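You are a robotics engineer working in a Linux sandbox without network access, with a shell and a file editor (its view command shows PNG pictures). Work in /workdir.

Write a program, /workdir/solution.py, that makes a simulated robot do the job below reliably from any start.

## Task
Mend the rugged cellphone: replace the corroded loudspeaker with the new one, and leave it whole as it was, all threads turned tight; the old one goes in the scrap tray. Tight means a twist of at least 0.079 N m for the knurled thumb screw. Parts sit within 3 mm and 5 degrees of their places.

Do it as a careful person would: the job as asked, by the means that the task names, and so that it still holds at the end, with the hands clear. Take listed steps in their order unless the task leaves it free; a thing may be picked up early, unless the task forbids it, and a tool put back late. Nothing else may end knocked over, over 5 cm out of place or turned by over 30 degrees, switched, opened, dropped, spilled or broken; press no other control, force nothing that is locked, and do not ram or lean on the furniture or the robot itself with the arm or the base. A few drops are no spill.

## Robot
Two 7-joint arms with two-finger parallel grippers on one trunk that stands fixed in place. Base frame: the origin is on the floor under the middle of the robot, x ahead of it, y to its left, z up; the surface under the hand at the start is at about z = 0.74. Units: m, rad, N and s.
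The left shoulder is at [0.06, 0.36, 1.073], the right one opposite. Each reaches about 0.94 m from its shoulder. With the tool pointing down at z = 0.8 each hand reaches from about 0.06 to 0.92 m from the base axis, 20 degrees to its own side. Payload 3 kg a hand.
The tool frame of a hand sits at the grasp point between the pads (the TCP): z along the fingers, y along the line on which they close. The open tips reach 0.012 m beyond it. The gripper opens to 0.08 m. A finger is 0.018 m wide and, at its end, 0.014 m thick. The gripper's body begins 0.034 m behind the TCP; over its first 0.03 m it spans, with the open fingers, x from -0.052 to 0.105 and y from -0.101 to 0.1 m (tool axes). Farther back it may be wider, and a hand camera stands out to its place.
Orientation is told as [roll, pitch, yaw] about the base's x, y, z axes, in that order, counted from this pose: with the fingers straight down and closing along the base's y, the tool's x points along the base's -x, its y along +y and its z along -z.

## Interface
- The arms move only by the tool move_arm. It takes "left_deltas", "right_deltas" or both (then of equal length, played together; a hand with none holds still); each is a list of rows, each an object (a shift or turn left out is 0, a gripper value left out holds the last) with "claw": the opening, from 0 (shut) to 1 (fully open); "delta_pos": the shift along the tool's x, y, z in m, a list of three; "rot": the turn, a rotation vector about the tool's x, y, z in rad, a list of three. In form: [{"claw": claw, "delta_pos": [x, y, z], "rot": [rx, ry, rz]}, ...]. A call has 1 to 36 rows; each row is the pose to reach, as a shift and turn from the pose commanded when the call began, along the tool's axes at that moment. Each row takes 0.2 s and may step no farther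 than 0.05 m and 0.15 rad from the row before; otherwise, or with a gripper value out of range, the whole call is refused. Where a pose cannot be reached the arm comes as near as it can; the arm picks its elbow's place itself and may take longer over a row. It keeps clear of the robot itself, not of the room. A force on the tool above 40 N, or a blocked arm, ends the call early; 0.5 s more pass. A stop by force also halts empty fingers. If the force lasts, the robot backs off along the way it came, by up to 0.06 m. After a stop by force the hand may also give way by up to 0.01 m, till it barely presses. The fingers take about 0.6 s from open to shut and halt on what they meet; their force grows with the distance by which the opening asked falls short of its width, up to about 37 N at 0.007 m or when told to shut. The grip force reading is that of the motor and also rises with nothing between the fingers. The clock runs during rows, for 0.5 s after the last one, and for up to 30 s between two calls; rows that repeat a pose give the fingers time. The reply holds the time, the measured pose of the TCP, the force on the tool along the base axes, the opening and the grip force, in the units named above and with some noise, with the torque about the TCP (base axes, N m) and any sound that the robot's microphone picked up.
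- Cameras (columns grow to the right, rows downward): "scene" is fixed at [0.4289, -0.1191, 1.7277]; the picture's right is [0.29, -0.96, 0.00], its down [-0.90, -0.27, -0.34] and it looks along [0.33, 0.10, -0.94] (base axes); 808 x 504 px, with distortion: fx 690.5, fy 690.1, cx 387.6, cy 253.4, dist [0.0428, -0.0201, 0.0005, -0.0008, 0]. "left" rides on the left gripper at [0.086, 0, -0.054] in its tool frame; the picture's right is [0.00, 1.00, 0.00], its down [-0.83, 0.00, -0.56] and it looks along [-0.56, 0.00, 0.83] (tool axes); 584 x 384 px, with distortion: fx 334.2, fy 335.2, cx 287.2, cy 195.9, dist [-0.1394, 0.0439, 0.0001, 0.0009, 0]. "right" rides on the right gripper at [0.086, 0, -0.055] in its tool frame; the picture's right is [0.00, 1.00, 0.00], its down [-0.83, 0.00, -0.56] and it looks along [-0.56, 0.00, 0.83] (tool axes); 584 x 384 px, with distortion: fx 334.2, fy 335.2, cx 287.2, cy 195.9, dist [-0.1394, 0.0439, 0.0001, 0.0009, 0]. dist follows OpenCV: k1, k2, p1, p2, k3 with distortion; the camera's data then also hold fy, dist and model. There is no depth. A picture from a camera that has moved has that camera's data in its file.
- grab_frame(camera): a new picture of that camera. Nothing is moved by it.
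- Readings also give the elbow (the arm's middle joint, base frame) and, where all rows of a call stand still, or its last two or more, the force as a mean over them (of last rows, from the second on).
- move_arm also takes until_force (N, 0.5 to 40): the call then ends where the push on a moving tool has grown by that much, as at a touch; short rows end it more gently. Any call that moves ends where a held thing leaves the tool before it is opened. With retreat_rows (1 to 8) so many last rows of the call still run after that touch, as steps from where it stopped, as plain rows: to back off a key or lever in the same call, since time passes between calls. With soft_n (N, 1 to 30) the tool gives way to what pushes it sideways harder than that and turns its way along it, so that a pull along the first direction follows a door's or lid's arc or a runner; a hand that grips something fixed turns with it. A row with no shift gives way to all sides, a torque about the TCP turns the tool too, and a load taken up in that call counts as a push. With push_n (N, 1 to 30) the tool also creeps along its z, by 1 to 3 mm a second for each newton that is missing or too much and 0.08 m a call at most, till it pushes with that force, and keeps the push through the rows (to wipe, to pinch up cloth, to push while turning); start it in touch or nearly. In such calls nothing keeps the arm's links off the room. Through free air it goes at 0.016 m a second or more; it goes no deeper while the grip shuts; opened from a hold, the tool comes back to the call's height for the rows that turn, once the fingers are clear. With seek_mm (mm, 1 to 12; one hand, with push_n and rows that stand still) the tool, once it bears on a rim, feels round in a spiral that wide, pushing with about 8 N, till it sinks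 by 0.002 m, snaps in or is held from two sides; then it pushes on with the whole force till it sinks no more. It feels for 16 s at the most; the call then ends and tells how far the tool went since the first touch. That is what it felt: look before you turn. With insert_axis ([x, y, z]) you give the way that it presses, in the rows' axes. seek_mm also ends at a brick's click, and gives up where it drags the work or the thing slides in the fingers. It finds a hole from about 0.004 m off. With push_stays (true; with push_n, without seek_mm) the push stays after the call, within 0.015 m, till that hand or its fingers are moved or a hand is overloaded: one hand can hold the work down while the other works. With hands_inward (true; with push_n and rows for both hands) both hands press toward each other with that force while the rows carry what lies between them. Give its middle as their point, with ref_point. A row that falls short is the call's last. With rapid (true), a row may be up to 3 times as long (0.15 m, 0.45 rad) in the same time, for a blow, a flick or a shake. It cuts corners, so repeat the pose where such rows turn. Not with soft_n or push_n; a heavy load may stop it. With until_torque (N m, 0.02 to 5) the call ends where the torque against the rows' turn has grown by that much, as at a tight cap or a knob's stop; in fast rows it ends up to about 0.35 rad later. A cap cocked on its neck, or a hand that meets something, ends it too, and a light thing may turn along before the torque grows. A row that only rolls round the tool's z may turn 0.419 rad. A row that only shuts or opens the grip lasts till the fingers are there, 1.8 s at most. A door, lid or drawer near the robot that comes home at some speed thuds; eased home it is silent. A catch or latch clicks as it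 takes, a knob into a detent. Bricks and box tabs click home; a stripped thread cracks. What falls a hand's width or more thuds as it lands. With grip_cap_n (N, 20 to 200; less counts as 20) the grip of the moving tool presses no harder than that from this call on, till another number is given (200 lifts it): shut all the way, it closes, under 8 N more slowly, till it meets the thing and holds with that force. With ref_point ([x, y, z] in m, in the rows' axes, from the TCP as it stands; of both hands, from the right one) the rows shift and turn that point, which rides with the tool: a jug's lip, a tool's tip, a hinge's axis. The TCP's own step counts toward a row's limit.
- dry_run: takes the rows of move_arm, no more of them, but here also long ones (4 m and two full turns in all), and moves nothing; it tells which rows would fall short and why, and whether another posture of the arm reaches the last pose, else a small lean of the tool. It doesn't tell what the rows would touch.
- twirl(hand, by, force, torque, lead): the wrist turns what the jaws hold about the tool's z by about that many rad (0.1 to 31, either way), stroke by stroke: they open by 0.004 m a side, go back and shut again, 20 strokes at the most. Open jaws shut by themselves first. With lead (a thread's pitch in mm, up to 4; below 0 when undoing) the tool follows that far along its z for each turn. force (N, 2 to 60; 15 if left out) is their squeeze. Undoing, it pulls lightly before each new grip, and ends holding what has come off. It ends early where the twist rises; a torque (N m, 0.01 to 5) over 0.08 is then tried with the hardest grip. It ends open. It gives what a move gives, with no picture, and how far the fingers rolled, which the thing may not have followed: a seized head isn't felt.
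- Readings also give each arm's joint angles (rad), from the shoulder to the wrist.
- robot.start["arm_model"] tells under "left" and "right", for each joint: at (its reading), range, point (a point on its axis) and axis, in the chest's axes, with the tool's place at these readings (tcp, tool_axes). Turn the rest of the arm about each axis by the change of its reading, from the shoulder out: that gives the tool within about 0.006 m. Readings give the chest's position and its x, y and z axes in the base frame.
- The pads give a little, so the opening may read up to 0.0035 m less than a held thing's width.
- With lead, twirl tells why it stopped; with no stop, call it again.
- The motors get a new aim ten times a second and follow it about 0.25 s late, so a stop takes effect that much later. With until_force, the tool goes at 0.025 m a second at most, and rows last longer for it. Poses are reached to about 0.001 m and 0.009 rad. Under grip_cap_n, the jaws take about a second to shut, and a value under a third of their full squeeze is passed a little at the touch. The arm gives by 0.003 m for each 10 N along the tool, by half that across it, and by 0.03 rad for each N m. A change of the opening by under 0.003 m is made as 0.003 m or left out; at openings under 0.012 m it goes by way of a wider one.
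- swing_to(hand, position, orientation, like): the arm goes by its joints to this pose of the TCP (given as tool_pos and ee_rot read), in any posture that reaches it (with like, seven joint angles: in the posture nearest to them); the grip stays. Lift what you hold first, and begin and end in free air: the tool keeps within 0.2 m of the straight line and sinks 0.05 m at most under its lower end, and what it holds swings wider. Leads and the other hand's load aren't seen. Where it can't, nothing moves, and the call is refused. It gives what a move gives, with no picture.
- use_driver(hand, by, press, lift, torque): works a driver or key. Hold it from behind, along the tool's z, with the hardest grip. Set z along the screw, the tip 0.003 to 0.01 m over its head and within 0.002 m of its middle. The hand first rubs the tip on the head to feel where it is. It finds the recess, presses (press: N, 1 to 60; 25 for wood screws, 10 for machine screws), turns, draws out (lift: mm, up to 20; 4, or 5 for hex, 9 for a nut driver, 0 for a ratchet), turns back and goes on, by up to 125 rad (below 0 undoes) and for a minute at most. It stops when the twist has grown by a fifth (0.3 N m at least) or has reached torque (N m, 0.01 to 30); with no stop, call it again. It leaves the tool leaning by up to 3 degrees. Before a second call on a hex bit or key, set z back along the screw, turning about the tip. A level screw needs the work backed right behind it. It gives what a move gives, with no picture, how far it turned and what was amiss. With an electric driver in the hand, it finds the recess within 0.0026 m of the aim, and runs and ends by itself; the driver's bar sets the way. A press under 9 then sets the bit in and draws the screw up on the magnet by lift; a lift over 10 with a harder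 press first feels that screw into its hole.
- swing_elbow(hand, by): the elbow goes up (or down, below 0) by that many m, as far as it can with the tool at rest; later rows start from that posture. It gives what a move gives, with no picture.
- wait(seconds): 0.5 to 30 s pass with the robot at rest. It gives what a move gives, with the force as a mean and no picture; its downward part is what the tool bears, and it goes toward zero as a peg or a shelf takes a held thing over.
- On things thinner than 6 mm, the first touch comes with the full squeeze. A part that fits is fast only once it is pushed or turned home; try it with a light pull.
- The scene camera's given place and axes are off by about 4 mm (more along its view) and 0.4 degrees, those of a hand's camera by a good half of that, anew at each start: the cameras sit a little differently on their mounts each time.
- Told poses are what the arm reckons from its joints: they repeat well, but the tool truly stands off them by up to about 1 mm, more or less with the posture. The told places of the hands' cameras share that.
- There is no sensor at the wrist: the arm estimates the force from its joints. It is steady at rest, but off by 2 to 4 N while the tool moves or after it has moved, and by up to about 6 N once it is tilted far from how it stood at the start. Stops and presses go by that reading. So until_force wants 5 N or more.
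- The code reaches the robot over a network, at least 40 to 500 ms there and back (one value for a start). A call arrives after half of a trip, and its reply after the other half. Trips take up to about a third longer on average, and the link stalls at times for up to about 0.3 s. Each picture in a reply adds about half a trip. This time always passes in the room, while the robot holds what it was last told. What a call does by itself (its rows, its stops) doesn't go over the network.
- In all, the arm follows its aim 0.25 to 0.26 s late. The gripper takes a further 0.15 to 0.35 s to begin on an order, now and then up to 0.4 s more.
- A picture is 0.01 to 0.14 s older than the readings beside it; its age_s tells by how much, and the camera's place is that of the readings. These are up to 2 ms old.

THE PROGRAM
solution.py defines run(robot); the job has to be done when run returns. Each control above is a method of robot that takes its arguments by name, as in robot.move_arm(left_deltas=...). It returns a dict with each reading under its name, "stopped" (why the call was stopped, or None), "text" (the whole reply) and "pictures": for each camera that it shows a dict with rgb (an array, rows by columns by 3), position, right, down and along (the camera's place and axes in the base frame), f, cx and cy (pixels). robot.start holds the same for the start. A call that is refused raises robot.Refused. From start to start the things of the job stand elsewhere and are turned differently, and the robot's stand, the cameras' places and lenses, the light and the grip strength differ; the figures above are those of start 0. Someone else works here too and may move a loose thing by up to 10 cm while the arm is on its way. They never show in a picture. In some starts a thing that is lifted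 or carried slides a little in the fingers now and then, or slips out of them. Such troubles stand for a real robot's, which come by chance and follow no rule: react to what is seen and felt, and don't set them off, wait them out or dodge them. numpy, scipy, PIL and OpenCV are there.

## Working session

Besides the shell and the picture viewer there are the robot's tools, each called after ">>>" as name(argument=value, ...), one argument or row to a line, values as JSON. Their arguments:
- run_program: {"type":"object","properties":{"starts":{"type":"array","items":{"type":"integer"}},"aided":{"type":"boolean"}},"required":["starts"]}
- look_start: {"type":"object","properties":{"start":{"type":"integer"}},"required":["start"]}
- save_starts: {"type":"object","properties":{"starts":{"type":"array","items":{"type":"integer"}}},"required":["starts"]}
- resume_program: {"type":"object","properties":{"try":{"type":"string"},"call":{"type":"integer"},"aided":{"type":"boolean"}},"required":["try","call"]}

Start 0 reads:
time_s: 0.0
left_tool_pos: [0.567, 0.2252, 1.0308]
left_ee_rot: [0.0, 0.0, 0.0]
left_force: [-0.1, 0.0, 0.0]
left_torque: [0.0, -0.02, -0.01]
left_width: 0.0801
left_grasp_force: 0.0
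left_joint angles: [0.178, -0.024, 0.082, 2.206, 0.002, 0.958, 0.258]
left_elbow: [0.132, 0.3398, 1.391]
right_tool_pos: [0.4864, -0.2433, 1.0613]
right_ee_rot: [0.0, 0.0, 0.0]
right_force: [0.0, 0.0, 0.0]
right_torque: [0.01, 0.0, 0.0]
right_width: 0.0801
right_grasp_force: 0.0
right_joint angles: [0.122, -0.307, 0.138, 2.428, 0.049, 1.019, 0.229]
right_elbow: [0.041, -0.351, 1.3991]
chest position: [0.0002, 0.0001, 1.0733]
chest axes: [[1.0, -0.0002, 0.0], [0.0002, 1.0, 0.0], [0.0, 0.0, 1.0]]
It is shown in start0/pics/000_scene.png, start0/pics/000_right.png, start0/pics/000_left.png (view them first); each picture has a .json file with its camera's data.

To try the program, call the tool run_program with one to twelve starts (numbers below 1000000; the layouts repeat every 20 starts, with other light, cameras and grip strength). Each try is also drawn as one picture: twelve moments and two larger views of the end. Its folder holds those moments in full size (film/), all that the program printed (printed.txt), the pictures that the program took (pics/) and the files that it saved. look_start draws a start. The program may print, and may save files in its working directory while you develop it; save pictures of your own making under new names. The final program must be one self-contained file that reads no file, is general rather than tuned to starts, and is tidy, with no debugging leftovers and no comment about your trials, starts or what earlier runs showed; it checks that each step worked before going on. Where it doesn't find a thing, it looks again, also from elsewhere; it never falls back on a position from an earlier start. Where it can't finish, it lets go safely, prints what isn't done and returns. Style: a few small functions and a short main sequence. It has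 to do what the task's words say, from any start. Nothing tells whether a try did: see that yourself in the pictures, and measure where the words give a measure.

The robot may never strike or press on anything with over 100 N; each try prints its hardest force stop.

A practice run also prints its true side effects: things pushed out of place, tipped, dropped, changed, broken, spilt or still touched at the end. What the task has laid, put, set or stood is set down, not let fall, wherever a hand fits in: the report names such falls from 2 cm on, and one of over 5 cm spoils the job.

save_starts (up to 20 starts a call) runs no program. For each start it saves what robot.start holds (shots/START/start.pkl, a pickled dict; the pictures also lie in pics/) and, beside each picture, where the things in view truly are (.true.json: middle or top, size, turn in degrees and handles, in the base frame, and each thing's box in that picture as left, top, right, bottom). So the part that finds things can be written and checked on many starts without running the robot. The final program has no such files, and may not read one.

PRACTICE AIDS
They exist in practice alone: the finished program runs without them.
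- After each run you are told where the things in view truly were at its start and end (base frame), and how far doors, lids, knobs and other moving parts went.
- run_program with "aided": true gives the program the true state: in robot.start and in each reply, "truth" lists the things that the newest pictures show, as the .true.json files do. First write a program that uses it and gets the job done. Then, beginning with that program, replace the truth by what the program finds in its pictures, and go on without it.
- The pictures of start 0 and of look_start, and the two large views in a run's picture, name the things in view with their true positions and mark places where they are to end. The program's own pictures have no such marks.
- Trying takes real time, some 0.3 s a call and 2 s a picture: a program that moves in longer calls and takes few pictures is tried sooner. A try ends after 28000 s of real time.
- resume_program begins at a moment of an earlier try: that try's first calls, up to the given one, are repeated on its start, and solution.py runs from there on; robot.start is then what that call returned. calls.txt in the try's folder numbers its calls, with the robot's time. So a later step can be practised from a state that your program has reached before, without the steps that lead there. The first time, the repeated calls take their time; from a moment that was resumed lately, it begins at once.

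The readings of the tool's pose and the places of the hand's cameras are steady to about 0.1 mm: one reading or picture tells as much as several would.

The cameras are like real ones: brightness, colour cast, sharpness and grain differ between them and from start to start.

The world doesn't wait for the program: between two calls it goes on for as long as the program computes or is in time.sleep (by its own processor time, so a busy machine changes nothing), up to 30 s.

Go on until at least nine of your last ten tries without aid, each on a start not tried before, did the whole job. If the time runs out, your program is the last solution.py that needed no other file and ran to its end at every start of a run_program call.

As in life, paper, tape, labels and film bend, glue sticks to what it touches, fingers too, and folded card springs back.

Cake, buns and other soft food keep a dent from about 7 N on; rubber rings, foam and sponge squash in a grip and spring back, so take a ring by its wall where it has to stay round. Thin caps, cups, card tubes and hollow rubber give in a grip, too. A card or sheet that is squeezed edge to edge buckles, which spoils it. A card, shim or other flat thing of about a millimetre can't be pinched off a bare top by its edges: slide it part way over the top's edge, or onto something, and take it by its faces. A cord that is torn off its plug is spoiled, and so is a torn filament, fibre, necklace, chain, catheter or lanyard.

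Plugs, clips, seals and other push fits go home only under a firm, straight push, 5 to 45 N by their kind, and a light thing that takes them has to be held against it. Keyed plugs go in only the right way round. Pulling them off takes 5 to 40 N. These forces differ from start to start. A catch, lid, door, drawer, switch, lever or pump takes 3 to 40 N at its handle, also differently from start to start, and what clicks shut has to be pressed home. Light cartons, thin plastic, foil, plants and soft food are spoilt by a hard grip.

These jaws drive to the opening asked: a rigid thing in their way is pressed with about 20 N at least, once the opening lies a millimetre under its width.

```bash
cd /workdir; ls -laR . | head -60; cat start0/pics/*.json; nproc; free -g; python3 -c "import cv2, scipy, numpy; print(cv2.__version__, scipy.__version__, numpy.__version__)"
```

```text
.:
total 16
drwxr-xr-x  4 agent agent 4096 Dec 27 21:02 .
drwxr-xr-x 22 root  root  4096 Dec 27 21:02 ..
drwxr-xr-x  2 agent agent 4096 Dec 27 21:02 pics
drwxr-xr-x  3 agent agent 4096 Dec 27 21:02 start0

./pics:
total 8
drwxr-xr-x 2 agent agent 4096 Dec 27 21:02 .
drwxr-xr-x 4 agent agent 4096 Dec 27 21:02 ..

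./start0:
total 12
drwxr-xr-x 3 agent agent 4096 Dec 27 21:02 .
drwxr-xr-x 4 agent agent 4096 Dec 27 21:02 ..
drwxr-xr-x 2 agent agent 4096 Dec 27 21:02 pics

./start0/pics:
total 1216
drwxr-xr-x 2 agent agent   4096 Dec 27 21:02 .
drwxr-xr-x 3 agent agent   4096 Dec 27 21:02 ..
-rw-r--r-- 1 agent agent    270 Jan  1  1970 000_left.json
-rw-r--r-- 1 agent agent 341760 Jan  1  1970 000_left.png
-rw-r--r-- 1 agent agent    274 Jan  1  1970 000_right.json
-rw-r--r-- 1 agent agent 340590 Jan  1  1970 000_right.png
-rw-r--r-- 1 agent agent    278 Jan  1  1970 000_scene.json
-rw-r--r-- 1 agent agent 534722 Jan  1  1970 000_scene.png
{"position": [0.4817, 0.2238, 1.0841], "right": [0.0017, 1.0, 0.001], "down": [0.827, -0.002, 0.5621], "along": [0.5621, -0.0001, -0.827], "f": 334.2, "cx": 287.2, "cy": 195.9, "fy": 335.2, "dist": [-0.1394, 0.0439, 0.0001, 0.0009, 0], "model": "radial", "age_s": 0.043}{"position": [0.401, -0.2435, 1.1154], "right": [0.0018, 1.0, 0.0005], "down": [0.8266, -0.0019, 0.5627], "along": [0.5627, -0.0006, -0.8266], "f": 334.2, "cx": 287.2, "cy": 195.9, "fy": 335.2, "dist": [-0.1394, 0.0439, 0.0001, 0.0009, 0], "model": "radial", "age_s": 0.055}{"position": [0.4289, -0.1191, 1.7277], "right": [0.2871, -0.9579, 0.0], "down": [-0.9001, -0.2697, -0.3422], "along": [0.3278, 0.0982, -0.9396], "f": 690.5, "cx": 387.6, "cy": 253.4, "fy": 690.1, "dist": [0.0428, -0.0201, 0.0005, -0.0008, 0], "model": "radial", "age_s": 0.085}2
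               total        used        free      shared  buff/cache   available
Mem:               3           0           3           0           0           3
Swap:              0           0           0
4.12.0 1.16.1 2.3.5
```

View /workdir/start0/pics/000_scene.png

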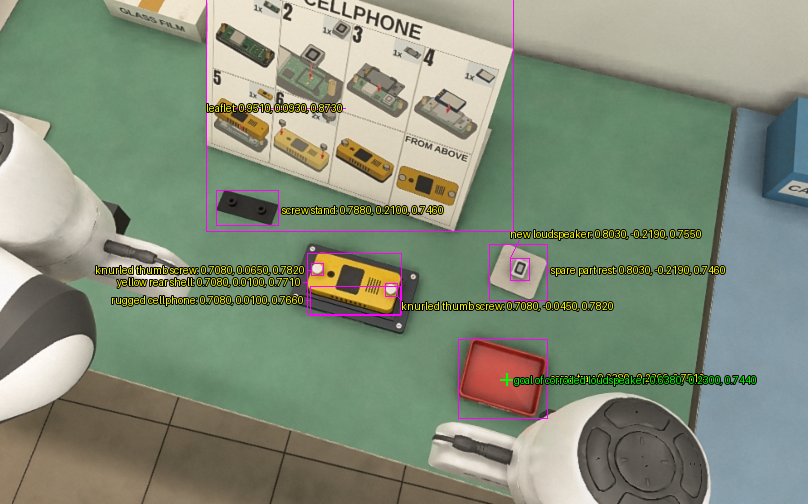

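View /workdir/start0/pics/000_left.png

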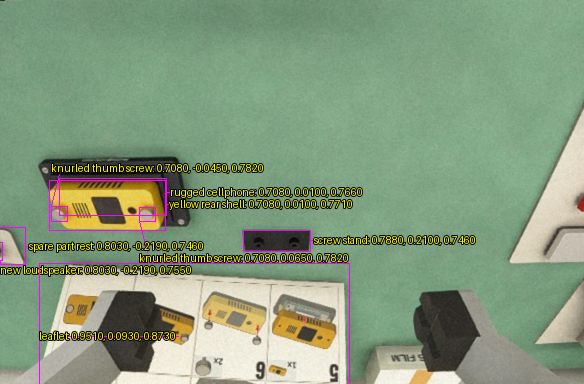

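View /workdir/start0/pics/000_right.png

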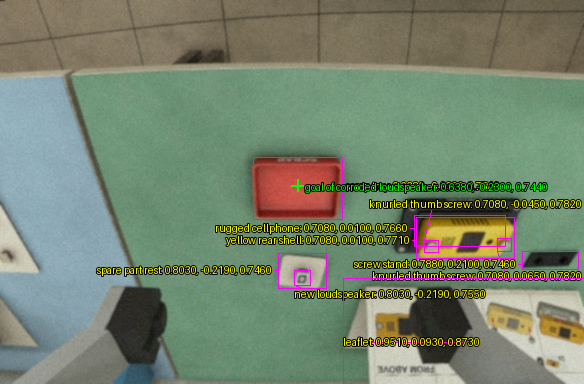

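>>> save_starts(
  starts=[0,1,2,3,4,5,6,7,8,9,10,11,12,13,14,15,16,17,18,19],
)

```text
shots/0: start.pkl, pics/000_scene.true.json, pics/000_right.true.json, pics/000_left.true.json
shots/1: start.pkl, pics/000_scene.true.json, pics/000_right.true.json, pics/000_left.true.json
shots/2: start.pkl, pics/000_scene.true.json, pics/000_right.true.json, pics/000_left.true.json
shots/3: start.pkl, pics/000_scene.true.json, pics/000_right.true.json, pics/000_left.true.json
shots/4: start.pkl, pics/000_scene.true.json, pics/000_right.true.json, pics/000_left.true.json
shots/5: start.pkl, pics/000_scene.true.json, pics/000_right.true.json, pics/000_left.true.json
shots/6: start.pkl, pics/000_scene.true.json, pics/000_right.true.json, pics/000_left.true.json
shots/7: start.pkl, pics/000_scene.true.json, pics/000_right.true.json, pics/000_left.true.json
shots/8: start.pkl, pics/000_scene.true.json, pics/000_right.true.json, pics/000_left.true.json
shots/9: start.pkl, pics/000_scene.true.json, pics/000_right.true.json, pics/000_left.true.json
shots/10: start.pkl, pics/000_scene.true.json, pics/000_right.true.json, pics/000_left.true.json
shots/11: start.pkl, pics/000_scene.true.json, pics/000_right.true.json, pics/000_left.true.json
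shots/12: start.pkl, pics/000_scene.true.json, pics/000_right.true.json, pics/000_left.true.json
shots/13: start.pkl, pics/000_scene.true.json, pics/000_right.true.json, pics/000_left.true.json
shots/14: start.pkl, pics/000_scene.true.json, pics/000_right.true.json, pics/000_left.true.json
shots/15: start.pkl, pics/000_scene.true.json, pics/000_right.true.json, pics/000_left.true.json
shots/16: start.pkl, pics/000_scene.true.json, pics/000_right.true.json, pics/000_left.true.json
shots/17: start.pkl, pics/000_scene.true.json, pics/000_right.true.json, pics/000_left.true.json
shots/18: start.pkl, pics/000_scene.true.json, pics/000_right.true.json, pics/000_left.true.json
shots/19: start.pkl, pics/000_scene.true.json, pics/000_right.true.json, pics/000_left.true.json
```

```bash
cd /workdir; ls shots/0 shots/0/pics; cat shots/0/pics/000_scene.true.json; python3 -c "
import pickle
d=pickle.load(open('shots/0/start.pkl','rb'))
for k,v in d.items():
    if k=='pictures':
        for c,p in v.items(): print(c,{a:(b if a!='rgb' else b.shape) for a,b in p.items()})
    else: print(k,repr(v))
"
```

```text
shots/0:
pics
start.pkl

shots/0/pics:
000_left.json
000_left.png
000_left.true.json
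000_right.json
000_right.png
000_right.true.json
000_scene.json
000_scene.png
000_scene.true.json
{"time_s": 0.0, "things": [{"name": "new loudspeaker", "centre": [0.803, -0.219, 0.755], "size": [0.02, 0.028, 0.007], "yaw": -98.0, "tilt": 0, "foot_top_z": [0.752, 0.759], "box": [510, 258, 529, 280]}, {"name": "yellow rear shell", "centre": [0.708, 0.01, 0.771], "size": [0.128, 0.058, 0.02], "yaw": -90.0, "tilt": 0, "foot_top_z": [0.761, 0.781], "box": [307, 253, 401, 314]}, {"name": "knurled thumb screw", "centre": [0.708, 0.065, 0.782], "size": [0.016, 0.016, 0.018], "yaw": -90.0, "tilt": 0, "foot_top_z": [0.773, 0.791], "box": [311, 263, 323, 275]}, {"name": "knurled thumb screw", "centre": [0.708, -0.045, 0.782], "size": [0.016, 0.016, 0.018], "yaw": -90.0, "tilt": 0, "foot_top_z": [0.773, 0.791], "box": [385, 283, 397, 296]}, {"name": "scrap tray", "top": [0.638, -0.23, 0.744], "size": [0.1, 0.076], "yaw": -90.0}, {"name": "scrap tray", "centre": [0.638, -0.23, 0.751], "size": [0.11, 0.085, 0.022], "yaw": -90.0, "tilt": 0, "foot_top_z": [0.74, 0.762], "box": [458, 339, 547, 418]}, {"name": "screw stand", "centre": [0.788, 0.21, 0.746], "size": [0.09, 0.036, 0.013], "yaw": -90.0, "tilt": 0, "foot_top_z": [0.74, 0.753], "box": [216, 190, 278, 225]}, {"name": "rugged cellphone", "centre": [0.708, 0.01, 0.766], "size": [0.128, 0.058, 0.027], "yaw": -90.0, "tilt": 0, "foot_top_z": [0.752, 0.779], "box": [310, 286, 400, 315]}, {"name": "leaflet", "centre": [0.951, 0.093, 0.873], "size": [0.42, 0.193, 0.265], "yaw": -94.0, "tilt": 0, "foot_top_z": [0.74, 1.005], "box": [206, -10, 513, 231]}, {"name": "spare part rest", "centre": [0.803, -0.219, 0.746], "size": [0.07, 0.07, 0.012], "yaw": -98.0, "tilt": 0, "foot_top_z": [0.74, 0.752], "box": [489, 244, 547, 300]}]}stopped None
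text 'time_s: 0.0\nleft_tool_pos: [0.567, 0.2252, 1.0308]\nleft_ee_rot: [0.0, 0.0, 0.0]\nleft_force: [-0.1, 0.0, 0.0]\nleft_torque: [0.0, -0.02, -0.01]\nleft_width: 0.0801\nleft_grasp_force: 0.0\nleft_joint angles: [0.178, -0.024, 0.082, 2.206, 0.002, 0.958, 0.258]\nleft_elbow: [0.132, 0.3398, 1.391]\nright_tool_pos: [0.4864, -0.2433, 1.0613]\nright_ee_rot: [0.0, 0.0, 0.0]\nright_force: [0.0, 0.0, 0.0]\nright_torque: [0.01, 0.0, 0.0]\nright_width: 0.0801\nright_grasp_force: 0.0\nright_joint angles: [0.122, -0.307, 0.138, 2.428, 0.049, 1.019, 0.229]\nright_elbow: [0.041, -0.351, 1.3991]\nchest position: [0.0002, 0.0001, 1.0733]\nchest axes: [[1.0, -0.0002, 0.0], [0.0002, 1.0, 0.0], [0.0, 0.0, 1.0]]'
time_s 0.0
left_tool_pos [0.567, 0.2252, 1.0308]
left_ee_rot [0.0, 0.0, 0.0]
left_force [-0.1, 0.0, 0.0]
left_torque [0.0, -0.02, -0.01]
left_width 0.0801
left_grasp_force 0.0
left_joint angles [0.178, -0.024, 0.082, 2.206, 0.002, 0.958, 0.258]
left_elbow [0.132, 0.3398, 1.391]
right_tool_pos [0.4864, -0.2433, 1.0613]
right_ee_rot [0.0, 0.0, 0.0]
right_force [0.0, 0.0, 0.0]
right_torque [0.01, 0.0, 0.0]
right_width 0.0801
right_grasp_force 0.0
right_joint angles [0.122, -0.307, 0.138, 2.428, 0.049, 1.019, 0.229]
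right_elbow [0.041, -0.351, 1.3991]
chest position [0.0002, 0.0001, 1.0733]
chest axes [[1.0, -0.0002, 0.0], [0.0002, 1.0, 0.0], [0.0, 0.0, 1.0]]
scene {'position': array([ 0.4289, -0.1191,  1.7277]), 'right': array([ 0.2871, -0.9579,  0.    ]), 'down': array([-0.9001, -0.2697, -0.3422]), 'along': array([ 0.3278,  0.0982, -0.9396]), 'f': 690.5, 'cx': 387.6, 'cy': 253.4, 'fy': 690.1, 'dist': array([ 0.0428, -0.0201,  0.0005, -0.0008,  0.    ]), 'model': 'radial', 'age_s': 0.085, 'rgb': (504, 808, 3)}
right {'position': array([ 0.401 , -0.2435,  1.1154]), 'right': array([1.8e-03, 1.0e+00, 5.0e-04]), 'down': array([ 0.8266, -0.0019,  0.5627]), 'along': array([ 5.627e-01, -6.000e-04, -8.266e-01]), 'f': 334.2, 'cx': 287.2, 'cy': 195.9, 'fy': 335.2, 'dist': array([-1.394e-01,  4.390e-02,  1.000e-04,  9.000e-04,  0.000e+00]), 'model': 'radial', 'age_s': 0.055, 'rgb': (384, 584, 3)}
left {'position': array([0.4817, 0.2238, 1.0841]), 'right': array([0.0017, 1.    , 0.001 ]), 'down': array([ 0.827 , -0.002 ,  0.5621]), 'along': array([ 5.621e-01, -1.000e-04, -8.270e-01]), 'f': 334.2, 'cx': 287.2, 'cy': 195.9, 'fy': 335.2, 'dist': array([-1.394e-01,  4.390e-02,  1.000e-04,  9.000e-04,  0.000e+00]), 'model': 'radial', 'age_s': 0.043, 'rgb': (384, 584, 3)}
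arm_model {'left': {'at': [0.1782, -0.02356, 0.08133, 2.20627, 0.00192, 0.95888, 0.25883], 'range': [[-2.86234, 2.86234], [-1.72788, 1.72788], [-2.86234, 2.86234], [0.10472, 3.03687], [-2.86234, 2.86234], [-0.57596, 3.12414], [-3.64774, 2.07694]], 'point': [[0.06, 0.36, 0.0], [0.06, 0.36, 0.0], [0.0526, 0.3613, 0.3159], [0.1324, 0.3402, 0.3179], [0.482, 0.2476, 0.1648], [0.482, 0.2476, 0.1648], [0.5671, 0.2252, 0.0578]], 'axis': [[0.0, 0.0, -1.0], [0.1772, 0.9842, 0.0], [0.0233, -0.0042, -0.9997], [0.2566, 0.9665, 0.0019], [-0.7914, 0.209, 0.5745], [0.2556, 0.9668, 0.0004], [0.0, -0.0004, 1.0]], 'slides': [False, False, False, False, False, False, False], 'tcp': [0.5671, 0.2252, -0.0422], 'tool_axes': [[-1.0, -0.0004, 0.0], [-0.0004, 1.0, 0.0004], [0.0, 0.0004, -1.0]]}, 'right': {'at': [0.12217, -0.3077, 0.1384, 2.42688, 0.04904, 1.01962, 0.22811], 'range': [[-2.86234, 2.86234], [-1.72788, 1.72788], [-2.86234, 2.86234], [0.10472, 3.03687], [-2.86234, 2.86234], [-0.57596, 3.12414], [-3.64774, 2.07694]], 'point': [[0.06, -0.36, 0.0], [0.06, -0.36, 0.0], [-0.035, -0.3717, 0.3012], [0.0409, -0.3509, 0.3259], [0.4007, -0.2631, 0.1952], [0.4007, -0.2631, 0.1952], [0.4865, -0.2432, 0.0882]], 'axis': [[0.0, 0.0, 1.0], [-0.1218, 0.9926, 0.0], [-0.3006, -0.0369, 0.953], [-0.2511, 0.9671, -0.0418], [0.8301, 0.1929, -0.5232], [-0.2264, 0.974, 0.0], [0.0005, 0.0001, -1.0]], 'slides': [False, False, False, False, False, False, False], 'tcp': [0.4866, -0.2432, -0.0118], 'tool_axes': [[-1.0, -0.0003, -0.0005], [-0.0003, 1.0, 0.0001], [0.0005, 0.0001, -1.0]]}}
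```

```bash
cd /workdir; mkdir -p dev; python3 -c "
import cv2, numpy as np
for g in range(4):
    ims=[cv2.imread(f'shots/{i}/pics/000_scene.png') for i in range(g*6,min(20,g*6+6))]
    print([i.shape for i in ims])
    while len(ims)<6: ims.append(np.zeros_like(ims[0]))
    cv2.imwrite(f'dev/sc{g}.png',np.vstack([np.hstack(ims[i:i+2]) for i in (0,2,4)]))
"
```

```text
[(504, 808, 3), (504, 808, 3), (504, 808, 3), (504, 808, 3), (504, 808, 3), (504, 808, 3)]
[(504, 808, 3), (504, 808, 3), (504, 808, 3), (504, 808, 3), (504, 808, 3), (504, 808, 3)]
[(504, 808, 3), (504, 808, 3), (504, 808, 3), (504, 808, 3), (504, 808, 3), (504, 808, 3)]
[(504, 808, 3), (504, 808, 3)]
```

View /workdir/dev/sc0.png

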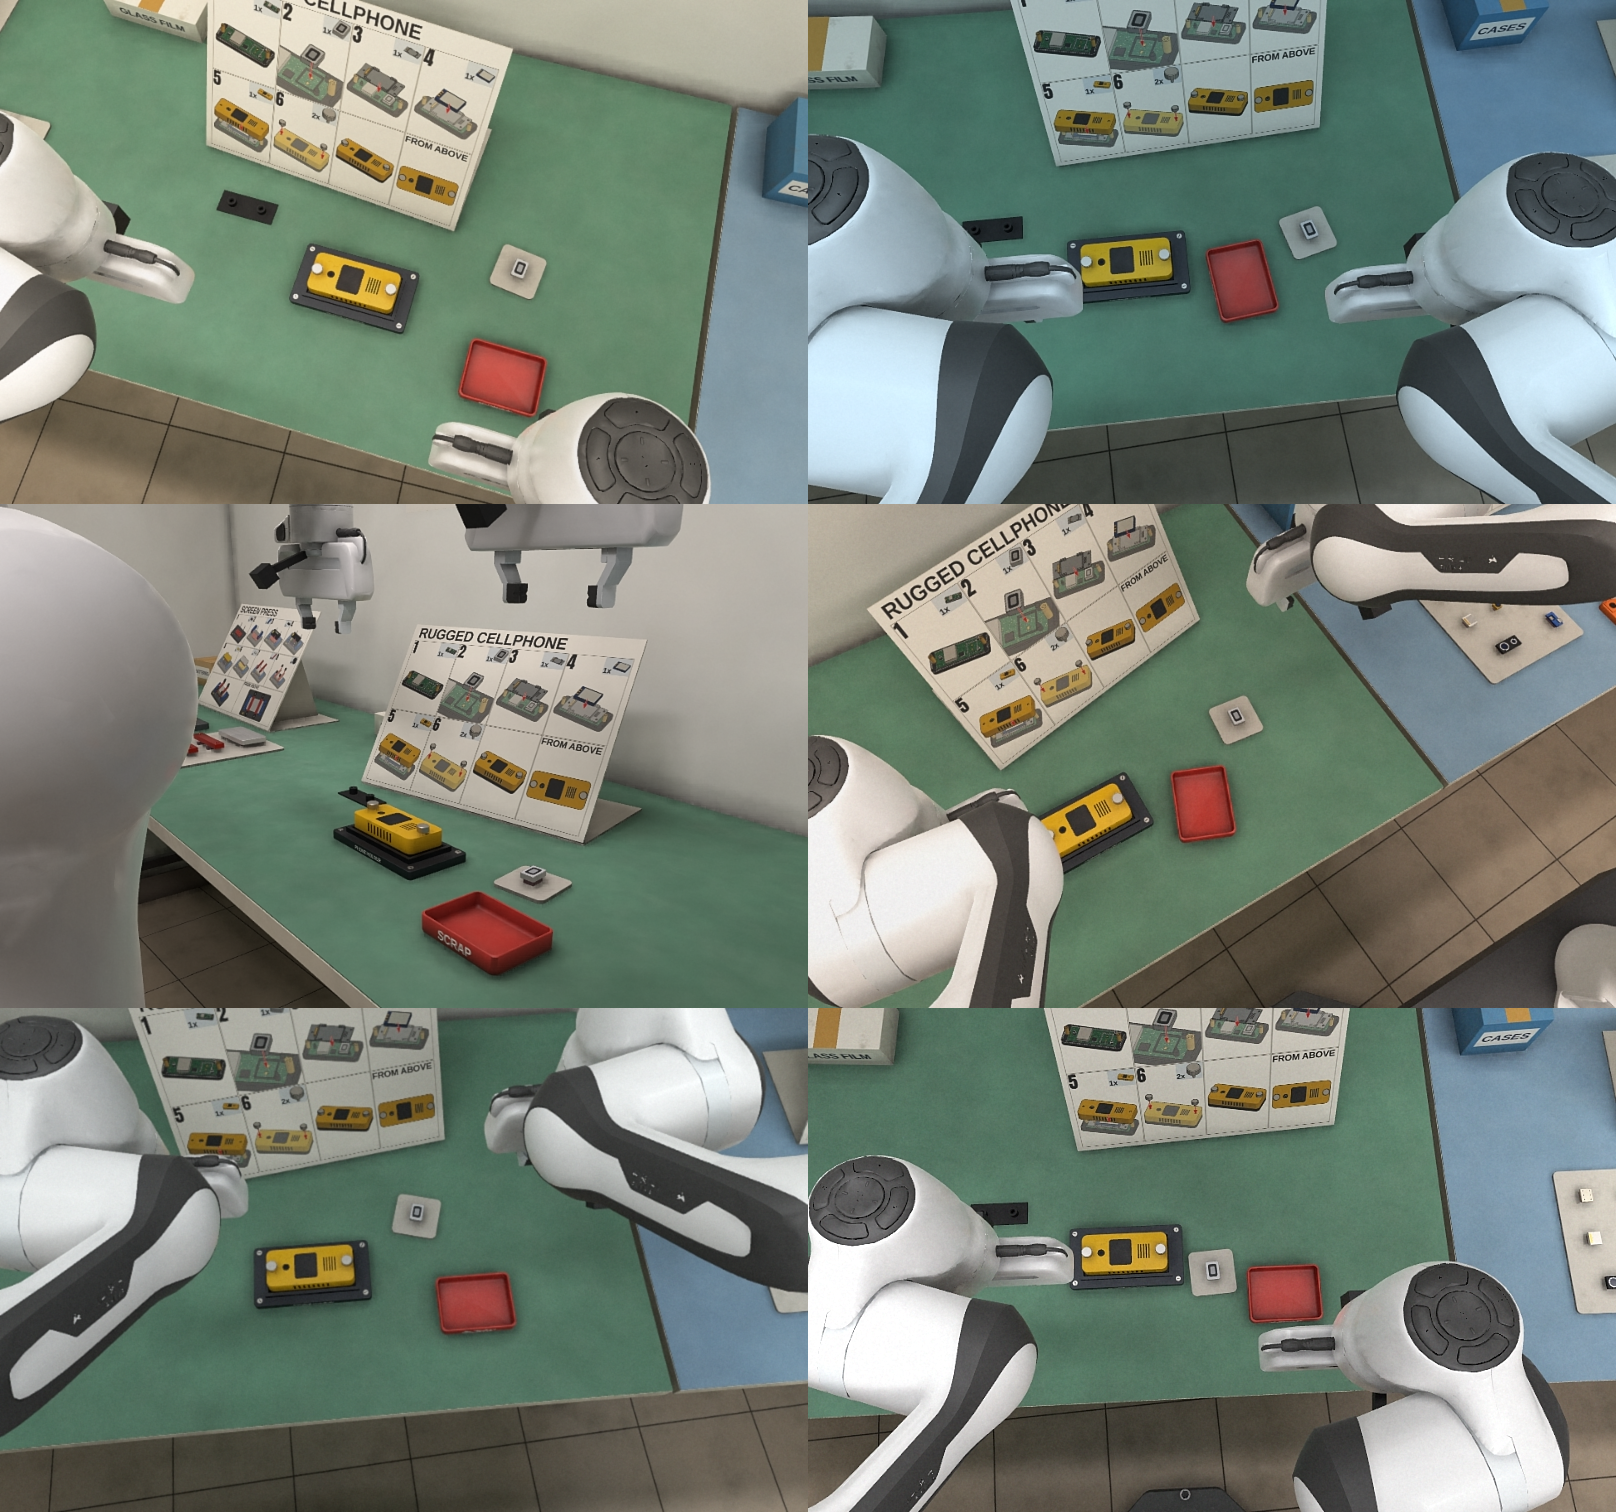

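View /workdir/dev/sc1.png

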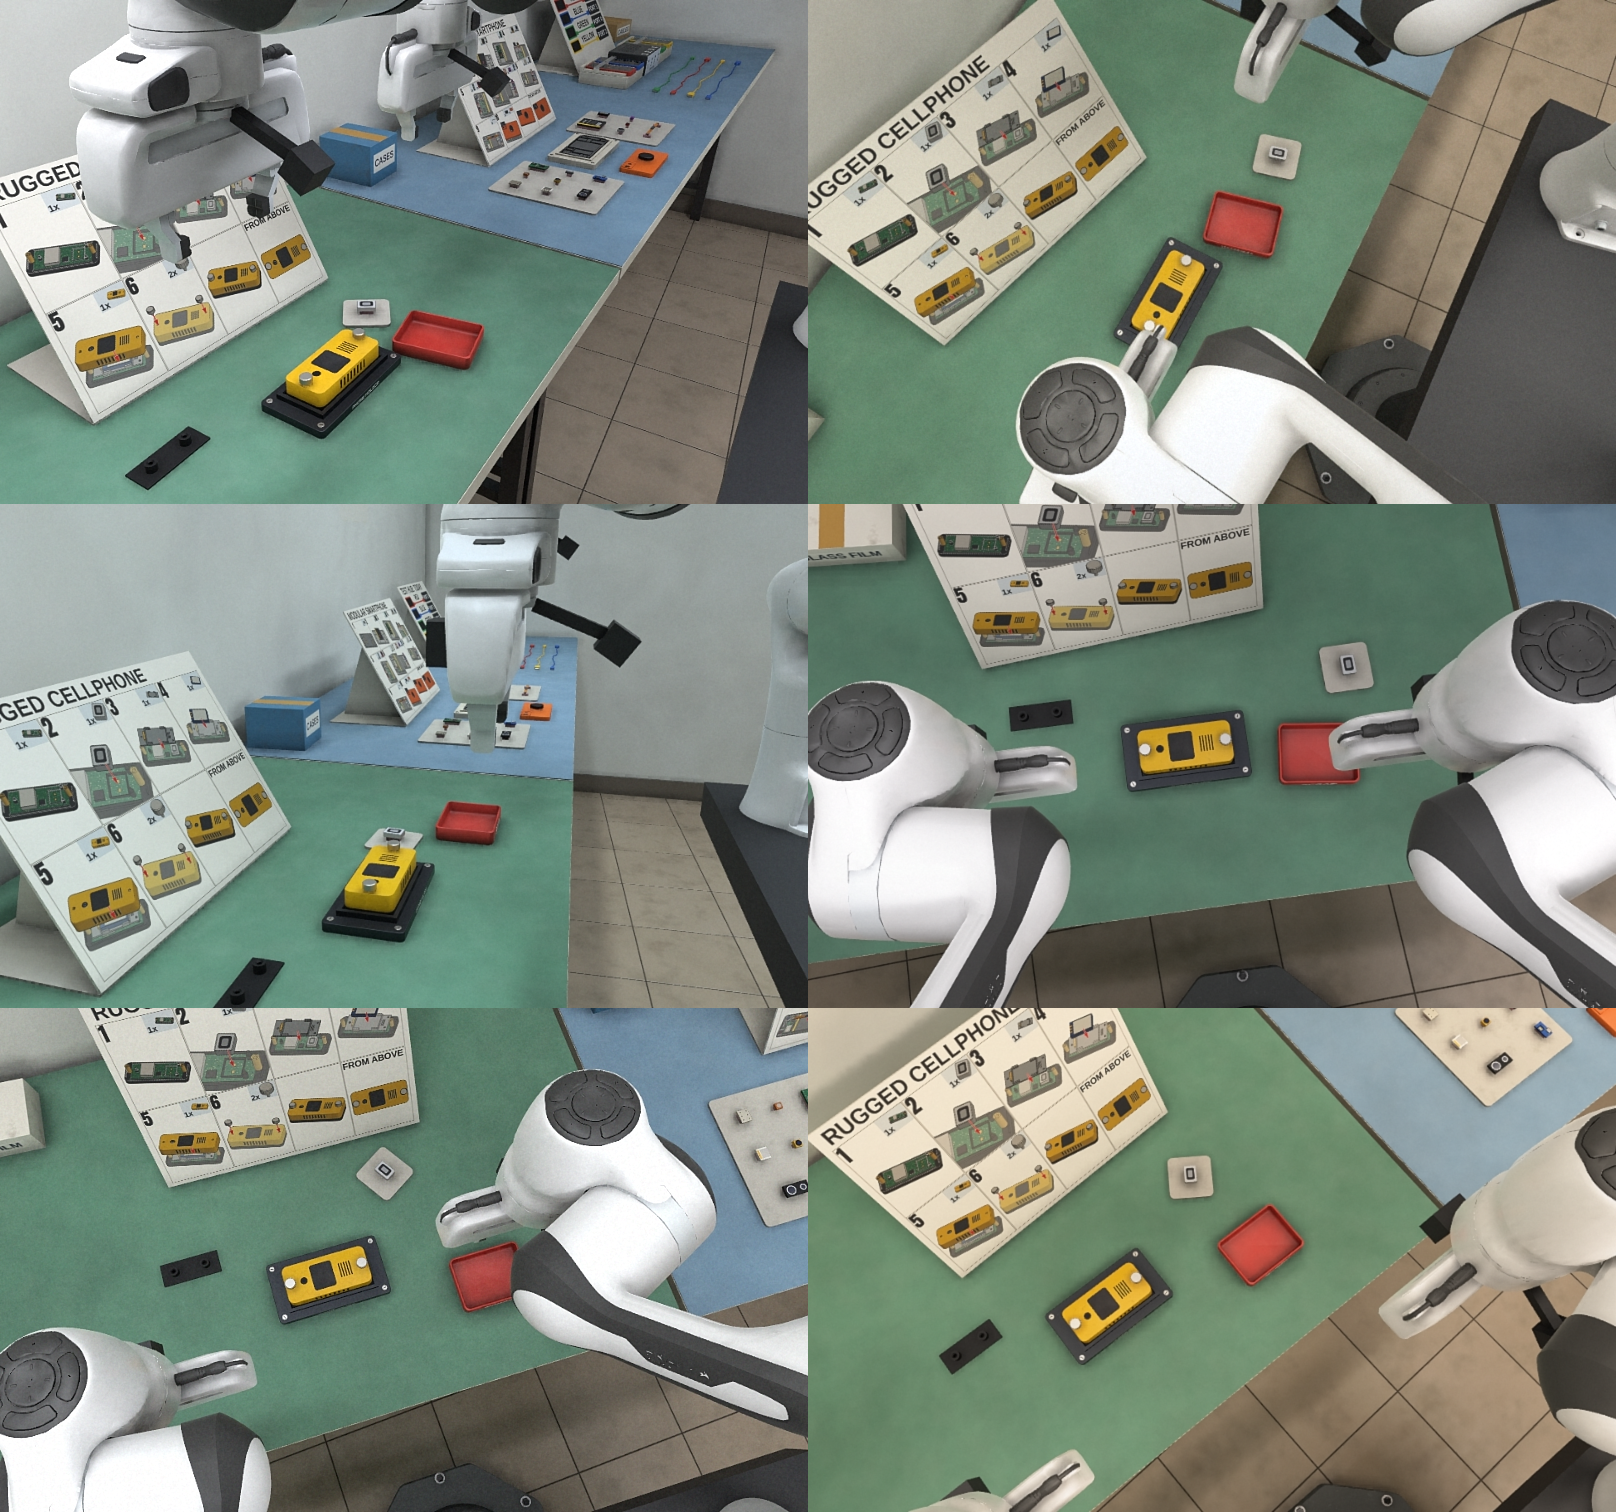

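```bash
cd /workdir; python3 -c "
import json,pickle
for i in range(20):
    T={}
    for c in ['scene','left','right']:
        for t in json.load(open(f'shots/{i}/pics/000_{c}.true.json'))['things']:
            if 'centre' in t: T[(t['name'],tuple(t['centre']))]=t
    d=pickle.load(open(f'shots/{i}/start.pkl','rb'))
    print(i,d['left_tool_pos'],d['right_tool_pos'],d['pictures']['scene']['position'])
    for k in sorted(T):
        t=T[k]; print('   ',t['name'],t['centre'],t['size'] if i<2 else '',t['yaw'])
" | head -150
```

```text
0 [0.567, 0.2252, 1.0308] [0.4864, -0.2433, 1.0613] [ 0.4289 -0.1191  1.7277]
    knurled thumb screw [0.708, -0.045, 0.782] [0.016, 0.016, 0.018] -90.0
    knurled thumb screw [0.708, 0.065, 0.782] [0.016, 0.016, 0.018] -90.0
    leaflet [0.951, 0.093, 0.873] [0.42, 0.193, 0.265] -94.0
    new loudspeaker [0.803, -0.219, 0.755] [0.02, 0.028, 0.007] -98.0
    rugged cellphone [0.708, 0.01, 0.766] [0.128, 0.058, 0.027] -90.0
    scrap tray [0.638, -0.23, 0.751] [0.11, 0.085, 0.022] -90.0
    screw stand [0.788, 0.21, 0.746] [0.09, 0.036, 0.013] -90.0
    spare part rest [0.803, -0.219, 0.746] [0.07, 0.07, 0.012] -98.0
    yellow rear shell [0.708, 0.01, 0.771] [0.128, 0.058, 0.02] -90.0
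1 [0.5185, 0.2211, 1.0794] [0.5036, -0.2021, 1.0069] [0.3694 0.0369 1.6577]
    knurled thumb screw [0.658, 0.055, 0.782] [0.016, 0.016, 0.018] -90.0
    knurled thumb screw [0.658, 0.165, 0.782] [0.016, 0.016, 0.018] -90.0
    new loudspeaker [0.687, -0.163, 0.755] [0.02, 0.028, 0.007] -75.0
    rugged cellphone [0.658, 0.11, 0.766] [0.128, 0.058, 0.027] -90.0
    scrap tray [0.619, -0.053, 0.751] [0.11, 0.085, 0.022] -173.0
    screw stand [0.738, 0.31, 0.746] [0.09, 0.036, 0.013] -90.0
    spare part rest [0.687, -0.163, 0.746] [0.07, 0.07, 0.012] -75.0
    yellow rear shell [0.658, 0.11, 0.771] [0.128, 0.058, 0.02] -90.0
2 [0.5638, 0.187, 1.0288] [0.517, -0.271, 1.087] [ 0.0372 -0.6749  1.1097]
    knurled thumb screw [0.558, -0.045, 0.782]  -90.0
    knurled thumb screw [0.558, 0.065, 0.782]  -90.0
    leaflet [0.818, 0.089, 0.873]  -79.0
    new loudspeaker [0.62, -0.175, 0.755]  -82.0
    rugged cellphone [0.558, 0.01, 0.766]  -90.0
    scrap tray [0.488, -0.23, 0.751]  -90.0
    screw stand [0.638, 0.21, 0.746]  -90.0
    spare part rest [0.62, -0.175, 0.746]  -82.0
    yellow rear shell [0.558, 0.01, 0.771]  -90.0
3 [0.5494, 0.3057, 0.9912] [0.6592, -0.2346, 1.0022] [0.2976 0.1537 1.6512]
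    knurled thumb screw [0.608, 0.105, 0.782]  -90.0
    knurled thumb screw [0.608, 0.215, 0.782]  -90.0
    leaflet [0.894, 0.053, 0.873]  -78.0
    new loudspeaker [0.648, -0.125, 0.755]  -96.0
    rugged cellphone [0.608, 0.16, 0.766]  -90.0
    scrap tray [0.549, -0.005, 0.751]  158.0
    screw stand [0.688, 0.36, 0.746]  -90.0
    spare part rest [0.648, -0.125, 0.746]  -96.0
    yellow rear shell [0.608, 0.16, 0.771]  -90.0
4 [0.568, 0.2443, 1.0246] [0.6224, -0.2136, 1.0241] [0.2501 0.0236 1.6573]
    knurled thumb screw [0.608, 0.055, 0.782]  -90.0
    knurled thumb screw [0.608, 0.165, 0.782]  -90.0
    leaflet [0.897, 0.101, 0.873]  -82.0
    new loudspeaker [0.694, -0.059, 0.755]  -105.0
    rugged cellphone [0.608, 0.11, 0.766]  -90.0
    scrap tray [0.538, -0.13, 0.751]  -90.0
    screw stand [0.688, 0.31, 0.746]  -90.0
    spare part rest [0.694, -0.059, 0.746]  -105.0
    yellow rear shell [0.608, 0.11, 0.771]  -90.0
5 [0.5773, 0.187, 1.0141] [0.4749, -0.1999, 1.0433] [ 0.4294 -0.0317  1.7157]
    knurled thumb screw [0.658, 0.005, 0.782]  -90.0
    knurled thumb screw [0.658, 0.115, 0.782]  -90.0
    new loudspeaker [0.628, -0.073, 0.755]  -86.0
    rugged cellphone [0.658, 0.06, 0.766]  -90.0
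    scrap tray [0.588, -0.18, 0.751]  -90.0
    screw stand [0.738, 0.26, 0.746]  -90.0
    spare part rest [0.628, -0.073, 0.746]  -86.0
    yellow rear shell [0.658, 0.06, 0.771]  -90.0
6 [0.5602, 0.3133, 1.0665] [0.6178, -0.1298, 1.0239] [0.1778 0.6721 1.3104]
    knurled thumb screw [0.608, 0.055, 0.782]  -90.0
    knurled thumb screw [0.608, 0.165, 0.782]  -90.0
    leaflet [0.882, 0.107, 0.873]  -94.0
    new loudspeaker [0.666, -0.048, 0.755]  -55.0
    rugged cellphone [0.608, 0.11, 0.766]  -90.0
    scrap tray [0.538, -0.037, 0.751]  11.0
    screw stand [0.688, 0.31, 0.746]  -90.0
    spare part rest [0.666, -0.048, 0.746]  -55.0
    yellow rear shell [0.608, 0.11, 0.771]  -90.0
7 [0.5012, 0.3061, 0.9919] [0.5379, -0.1474, 1.0605] [0.4213 0.2919 1.6968]
    knurled thumb screw [0.558, 0.055, 0.782]  -90.0
    knurled thumb screw [0.558, 0.165, 0.782]  -90.0
    leaflet [0.852, 0.096, 0.873]  -106.0
    new loudspeaker [0.518, -0.182, 0.755]  -75.0
    rugged cellphone [0.558, 0.11, 0.766]  -90.0
    scrap tray [0.513, -0.048, 0.751]  -167.0
    screw stand [0.638, 0.31, 0.746]  -90.0
    spare part rest [0.518, -0.182, 0.746]  -75.0
    yellow rear shell [0.558, 0.11, 0.771]  -90.0
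8 [0.4667, 0.2304, 1.0152] [0.5161, -0.2501, 1.0802] [0.4029 0.789  1.1555]
    knurled thumb screw [0.608, 0.005, 0.782]  -90.0
    knurled thumb screw [0.608, 0.115, 0.782]  -90.0
    new loudspeaker [0.635, -0.104, 0.755]  -95.0
    rugged cellphone [0.608, 0.06, 0.766]  -90.0
    scrap tray [0.538, -0.18, 0.751]  -90.0
    screw stand [0.688, 0.26, 0.746]  -90.0
    spare part rest [0.635, -0.104, 0.746]  -95.0
    yellow rear shell [0.608, 0.06, 0.771]  -90.0
9 [0.5395, 0.2719, 0.9877] [0.5202, -0.1732, 1.0298] [0.4087 0.0636 1.709 ]
    black thumb nut [0.503, 0.636, 0.753]  -90.0
    knurled thumb screw [0.608, 0.005, 0.782]  -90.0
    knurled thumb screw [0.608, 0.115, 0.782]  -90.0
    leaflet [0.883, 0.137, 0.873]  -85.0
    new loudspeaker [0.7, -0.186, 0.755]  -89.0
    rugged cellphone [0.608, 0.06, 0.766]  -90.0
    scrap tray [0.578, -0.123, 0.751]  -97.0
    screw stand [0.688, 0.26, 0.746]  -90.0
    spare part rest [0.7, -0.186, 0.746]  -89.0
    yellow rear shell [0.608, 0.06, 0.771]  -90.0
10 [0.4664, 0.3033, 1.0002] [0.5505, -0.1269, 0.9944] [0.3721 0.0932 1.7114]
    knurled thumb screw [0.608, 0.055, 0.782]  -90.0
    knurled thumb screw [0.608, 0.165, 0.782]  -90.0
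    new loudspeaker [0.752, -0.025, 0.755]  -57.0
    rugged cellphone [0.608, 0.11, 0.766]  -90.0
    scrap tray [0.538, -0.13, 0.751]  -90.0
    screw stand [0.688, 0.31, 0.746]  -90.0
    spare part rest [0.752, -0.025, 0.746]  -57.0
    yellow rear shell [0.608, 0.11, 0.771]  -90.0
11 [0.579, 0.2685, 1.03] [0.5018, -0.2253, 1.0947] [0.5446 0.0684 1.7129]
    knurled thumb screw [0.758, 0.005, 0.782]  -90.0
    knurled thumb screw [0.758, 0.115, 0.782]  -90.0
    new loudspeaker [0.847, -0.166, 0.755]  -124.0
    rugged cellphone [0.758, 0.06, 0.766]  -90.0
    scrap tray [0.688, -0.18, 0.751]  -90.0
    screw stand [0.838, 0.26, 0.746]  -90.0
    yellow rear shell [0.758, 0.06, 0.771]  -90.0
12 [0.6424, 0.211, 0.9994] [0.4595, -0.2387, 0.9996] [0.3893 0.0859 1.6678]
    knurled thumb screw [0.658, 0.005, 0.782]  -90.0
    knurled thumb screw [0.658, 0.115, 0.782]  -90.0
    new loudspeaker [0.694, -0.214, 0.755]  -61.0
    rugged cellphone [0.658, 0.06, 0.766]  -90.0
    scrap tray [0.588, -0.18, 0.751]  -90.0
    screw stand [0.738, 0.26, 0.746]  -90.0
    spare part rest [0.694, -0.214, 0.746]  -61.0
    yellow rear shell [0.658, 0.06, 0.771]  -90.0
13 [0.5939, 0.2544, 1.0116] [0.4827, -0.1853, 0.9969] [0.3719 0.0178 1.68  ]
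    knurled thumb screw [0.608, 0.055, 0.782]  -90.0
    knurled thumb screw [0.608, 0.165, 0.782]  -90.0
    leaflet [0.893, 0.043, 0.873]  -79.0
    new loudspeaker [0.692, -0.131, 0.755]  -94.0
    rugged cellphone [0.608, 0.11, 0.766]  -90.0
    scrap tray [0.561, -0.072, 0.751]  -133.0
    screw stand [0.688, 0.31, 0.746]  -90.0
    spare part rest [0.692, -0.131, 0.746]  -94.0
    yellow rear shell [0.608, 0.11, 0.771]  -90.0
14 [0.5657, 0.2138, 1.0461] [0.5394, -0.1733, 1.0035] [0.3077 0.056  1.6782]
    knurled thumb screw [0.608, 0.005, 0.782]  -90.0
    knurled thumb screw [0.608, 0.115, 0.782]  -90.0
    new loudspeaker [0.753, -0.029, 0.755]  -109.0
    rugged cellphone [0.608, 0.06, 0.766]  -90.0
    scrap tray [0.56, -0.104, 0.751]  -170.0
    screw stand [0.688, 0.26, 0.746]  -90.0
    spare part rest [0.753, -0.029, 0.746]  -109.0
    yellow rear shell [0.608, 0.06, 0.771]  -90.0
15 [0.5111, 0.3523, 1.0633] [0.4831, -0.0417, 1.0141] [0.4746 0.0298 1.6619]
    knurled thumb screw [0.658, 0.155, 0.782]  -90.0
    knurled thumb screw [0.658, 0.265, 0.782]  -90.0
    new loudspeaker [0.72, 0.048, 0.755]  -85.0
    rugged cellphone [0.658, 0.21, 0.766]  -90.0
    scrap tray [0.613, 0.042, 0.751]  -98.0
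    screw stand [0.738, 0.41, 0.746]  -90.0Exception ignored on flushing sys.stdout:
BrokenPipeError: [Errno 32] Broken pipe
```

```bash
cd /workdir; python3 -c "
import json,pickle
import numpy as np
for i in range(20):
    T={}
    for c in ['scene','left','right']:
        for t in json.load(open(f'shots/{i}/pics/000_{c}.true.json'))['things']:
            if 'centre' in t: T[t['name']]=t
    d=pickle.load(open(f'shots/{i}/start.pkl','rb'))
    f=lambda n:(str(T[n]['centre'][:2])+' '+str(T[n]['yaw'])) if n in T else '-'
    print(i,'ph',f('rugged cellphone'),'| spk',f('new loudspeaker'),'| tray',f('scrap tray'),'| stand',f('screw stand'),'| leaf',f('leaflet'), [k for k in T if k not in ('rugged cellphone','new loudspeaker','scrap tray','screw stand','leaflet','knurled thumb screw','spare part rest','yellow rear shell')], d['chest position'], [(round(p['f']),p['rgb'].shape[:2]) for p in d['pictures'].values()])
"
python3 -c "
import cv2
a=cv2.imread('shots/2/pics/000_scene.png')[110:340,350:660]
b=cv2.imread('shots/8/pics/000_scene.png')[140:500,0:300]
cv2.imwrite('dev/a.png',cv2.resize(a,None,fx=4,fy=4,interpolation=cv2.INTER_CUBIC))
"
```

```text
0 ph [0.708, 0.01] -90.0 | spk [0.803, -0.219] -98.0 | tray [0.638, -0.23] -90.0 | stand [0.788, 0.21] -90.0 | leaf [0.951, 0.093] -94.0 [] [0.0002, 0.0001, 1.0733] [(690, (504, 808)), (334, (384, 584)), (334, (384, 584))]
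1 ph [0.658, 0.11] -90.0 | spk [0.687, -0.163] -75.0 | tray [0.619, -0.053] -173.0 | stand [0.738, 0.31] -90.0 | leaf - [] [-0.0002, 0.0, 1.0729] [(640, (504, 808)), (334, (384, 584)), (334, (384, 584))]
2 ph [0.558, 0.01] -90.0 | spk [0.62, -0.175] -82.0 | tray [0.488, -0.23] -90.0 | stand [0.638, 0.21] -90.0 | leaf [0.818, 0.089] -79.0 [] [0.0, -0.0001, 1.073] [(690, (504, 808)), (334, (384, 584)), (334, (384, 584))]
3 ph [0.608, 0.16] -90.0 | spk [0.648, -0.125] -96.0 | tray [0.549, -0.005] 158.0 | stand [0.688, 0.36] -90.0 | leaf [0.894, 0.053] -78.0 [] [-0.0001, -0.0, 1.0729] [(619, (504, 808)), (334, (384, 584)), (334, (384, 584))]
4 ph [0.608, 0.11] -90.0 | spk [0.694, -0.059] -105.0 | tray [0.538, -0.13] -90.0 | stand [0.688, 0.31] -90.0 | leaf [0.897, 0.101] -82.0 [] [0.0001, -0.0, 1.0731] [(641, (504, 808)), (334, (384, 584)), (334, (384, 584))]
5 ph [0.658, 0.06] -90.0 | spk [0.628, -0.073] -86.0 | tray [0.588, -0.18] -90.0 | stand [0.738, 0.26] -90.0 | leaf - [] [-0.0, -0.0, 1.0729] [(638, (504, 808)), (334, (384, 584)), (334, (384, 584))]
6 ph [0.608, 0.11] -90.0 | spk [0.666, -0.048] -55.0 | tray [0.538, -0.037] 11.0 | stand [0.688, 0.31] -90.0 | leaf [0.882, 0.107] -94.0 [] [0.0001, -0.0001, 1.0731] [(690, (504, 808)), (334, (384, 584)), (334, (384, 584))]
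7 ph [0.558, 0.11] -90.0 | spk [0.518, -0.182] -75.0 | tray [0.513, -0.048] -167.0 | stand [0.638, 0.31] -90.0 | leaf [0.852, 0.096] -106.0 [] [-0.0001, -0.0001, 1.0729] [(640, (504, 808)), (334, (384, 584)), (334, (384, 584))]
8 ph [0.608, 0.06] -90.0 | spk [0.635, -0.104] -95.0 | tray [0.538, -0.18] -90.0 | stand [0.688, 0.26] -90.0 | leaf - [] [-0.0002, -0.0, 1.0729] [(690, (504, 808)), (334, (384, 584)), (334, (384, 584))]
9 ph [0.608, 0.06] -90.0 | spk [0.7, -0.186] -89.0 | tray [0.578, -0.123] -97.0 | stand [0.688, 0.26] -90.0 | leaf [0.883, 0.137] -85.0 ['black thumb nut'] [-0.0, -0.0001, 1.0731] [(690, (504, 808)), (334, (384, 584)), (334, (384, 584))]
10 ph [0.608, 0.11] -90.0 | spk [0.752, -0.025] -57.0 | tray [0.538, -0.13] -90.0 | stand [0.688, 0.31] -90.0 | leaf - [] [-0.0001, 0.0001, 1.073] [(639, (504, 808)), (334, (384, 584)), (334, (384, 584))]
11 ph [0.758, 0.06] -90.0 | spk [0.847, -0.166] -124.0 | tray [0.688, -0.18] -90.0 | stand [0.838, 0.26] -90.0 | leaf - [] [0.0003, 0.0, 1.0731] [(638, (504, 808)), (334, (384, 584)), (334, (384, 584))]
12 ph [0.658, 0.06] -90.0 | spk [0.694, -0.214] -61.0 | tray [0.588, -0.18] -90.0 | stand [0.738, 0.26] -90.0 | leaf - [] [-0.0001, 0.0001, 1.0731] [(600, (504, 808)), (334, (384, 584)), (334, (384, 584))]
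13 ph [0.608, 0.11] -90.0 | spk [0.692, -0.131] -94.0 | tray [0.561, -0.072] -133.0 | stand [0.688, 0.31] -90.0 | leaf [0.893, 0.043] -79.0 [] [0.0001, 0.0, 1.0729] [(608, (504, 808)), (334, (384, 584)), (334, (384, 584))]
14 ph [0.608, 0.06] -90.0 | spk [0.753, -0.029] -109.0 | tray [0.56, -0.104] -170.0 | stand [0.688, 0.26] -90.0 | leaf - [] [0.0, -0.0001, 1.073] [(626, (504, 808)), (334, (384, 584)), (334, (384, 584))]
15 ph [0.658, 0.21] -90.0 | spk [0.72, 0.048] -85.0 | tray [0.613, 0.042] -98.0 | stand [0.738, 0.41] -90.0 | leaf - [] [-0.0, 0.0001, 1.0731] [(690, (504, 808)), (334, (384, 584)), (334, (384, 584))]
16 ph [0.658, 0.06] -90.0 | spk [0.732, -0.062] -85.0 | tray [0.588, -0.18] -90.0 | stand [0.738, 0.26] -90.0 | leaf - [] [-0.0001, -0.0, 1.0729] [(690, (504, 808)), (334, (384, 584)), (334, (384, 584))]
17 ph [0.608, 0.11] -90.0 | spk [0.633, -0.158] -89.0 | tray [0.538, -0.13] -90.0 | stand [0.688, 0.31] -90.0 | leaf [0.881, 0.172] -100.0 [] [0.0001, 0.0, 1.0729] [(652, (504, 808)), (334, (384, 584)), (334, (384, 584))]
18 ph [0.708, 0.16] -90.0 | spk [0.784, 0.036] -95.0 | tray [0.67, 0.012] 80.0 | stand - | leaf - [] [0.0001, -0.0, 1.073] [(690, (504, 808)), (334, (384, 584)), (334, (384, 584))]
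19 ph [0.608, 0.06] -90.0 | spk [0.683, -0.061] -84.0 | tray [0.567, -0.123] 167.0 | stand [0.688, 0.26] -90.0 | leaf [0.931, 0.01] -95.0 [] [0.0001, 0.0001, 1.0731] [(605, (504, 808)), (334, (384, 584)), (334, (384, 584))]
```

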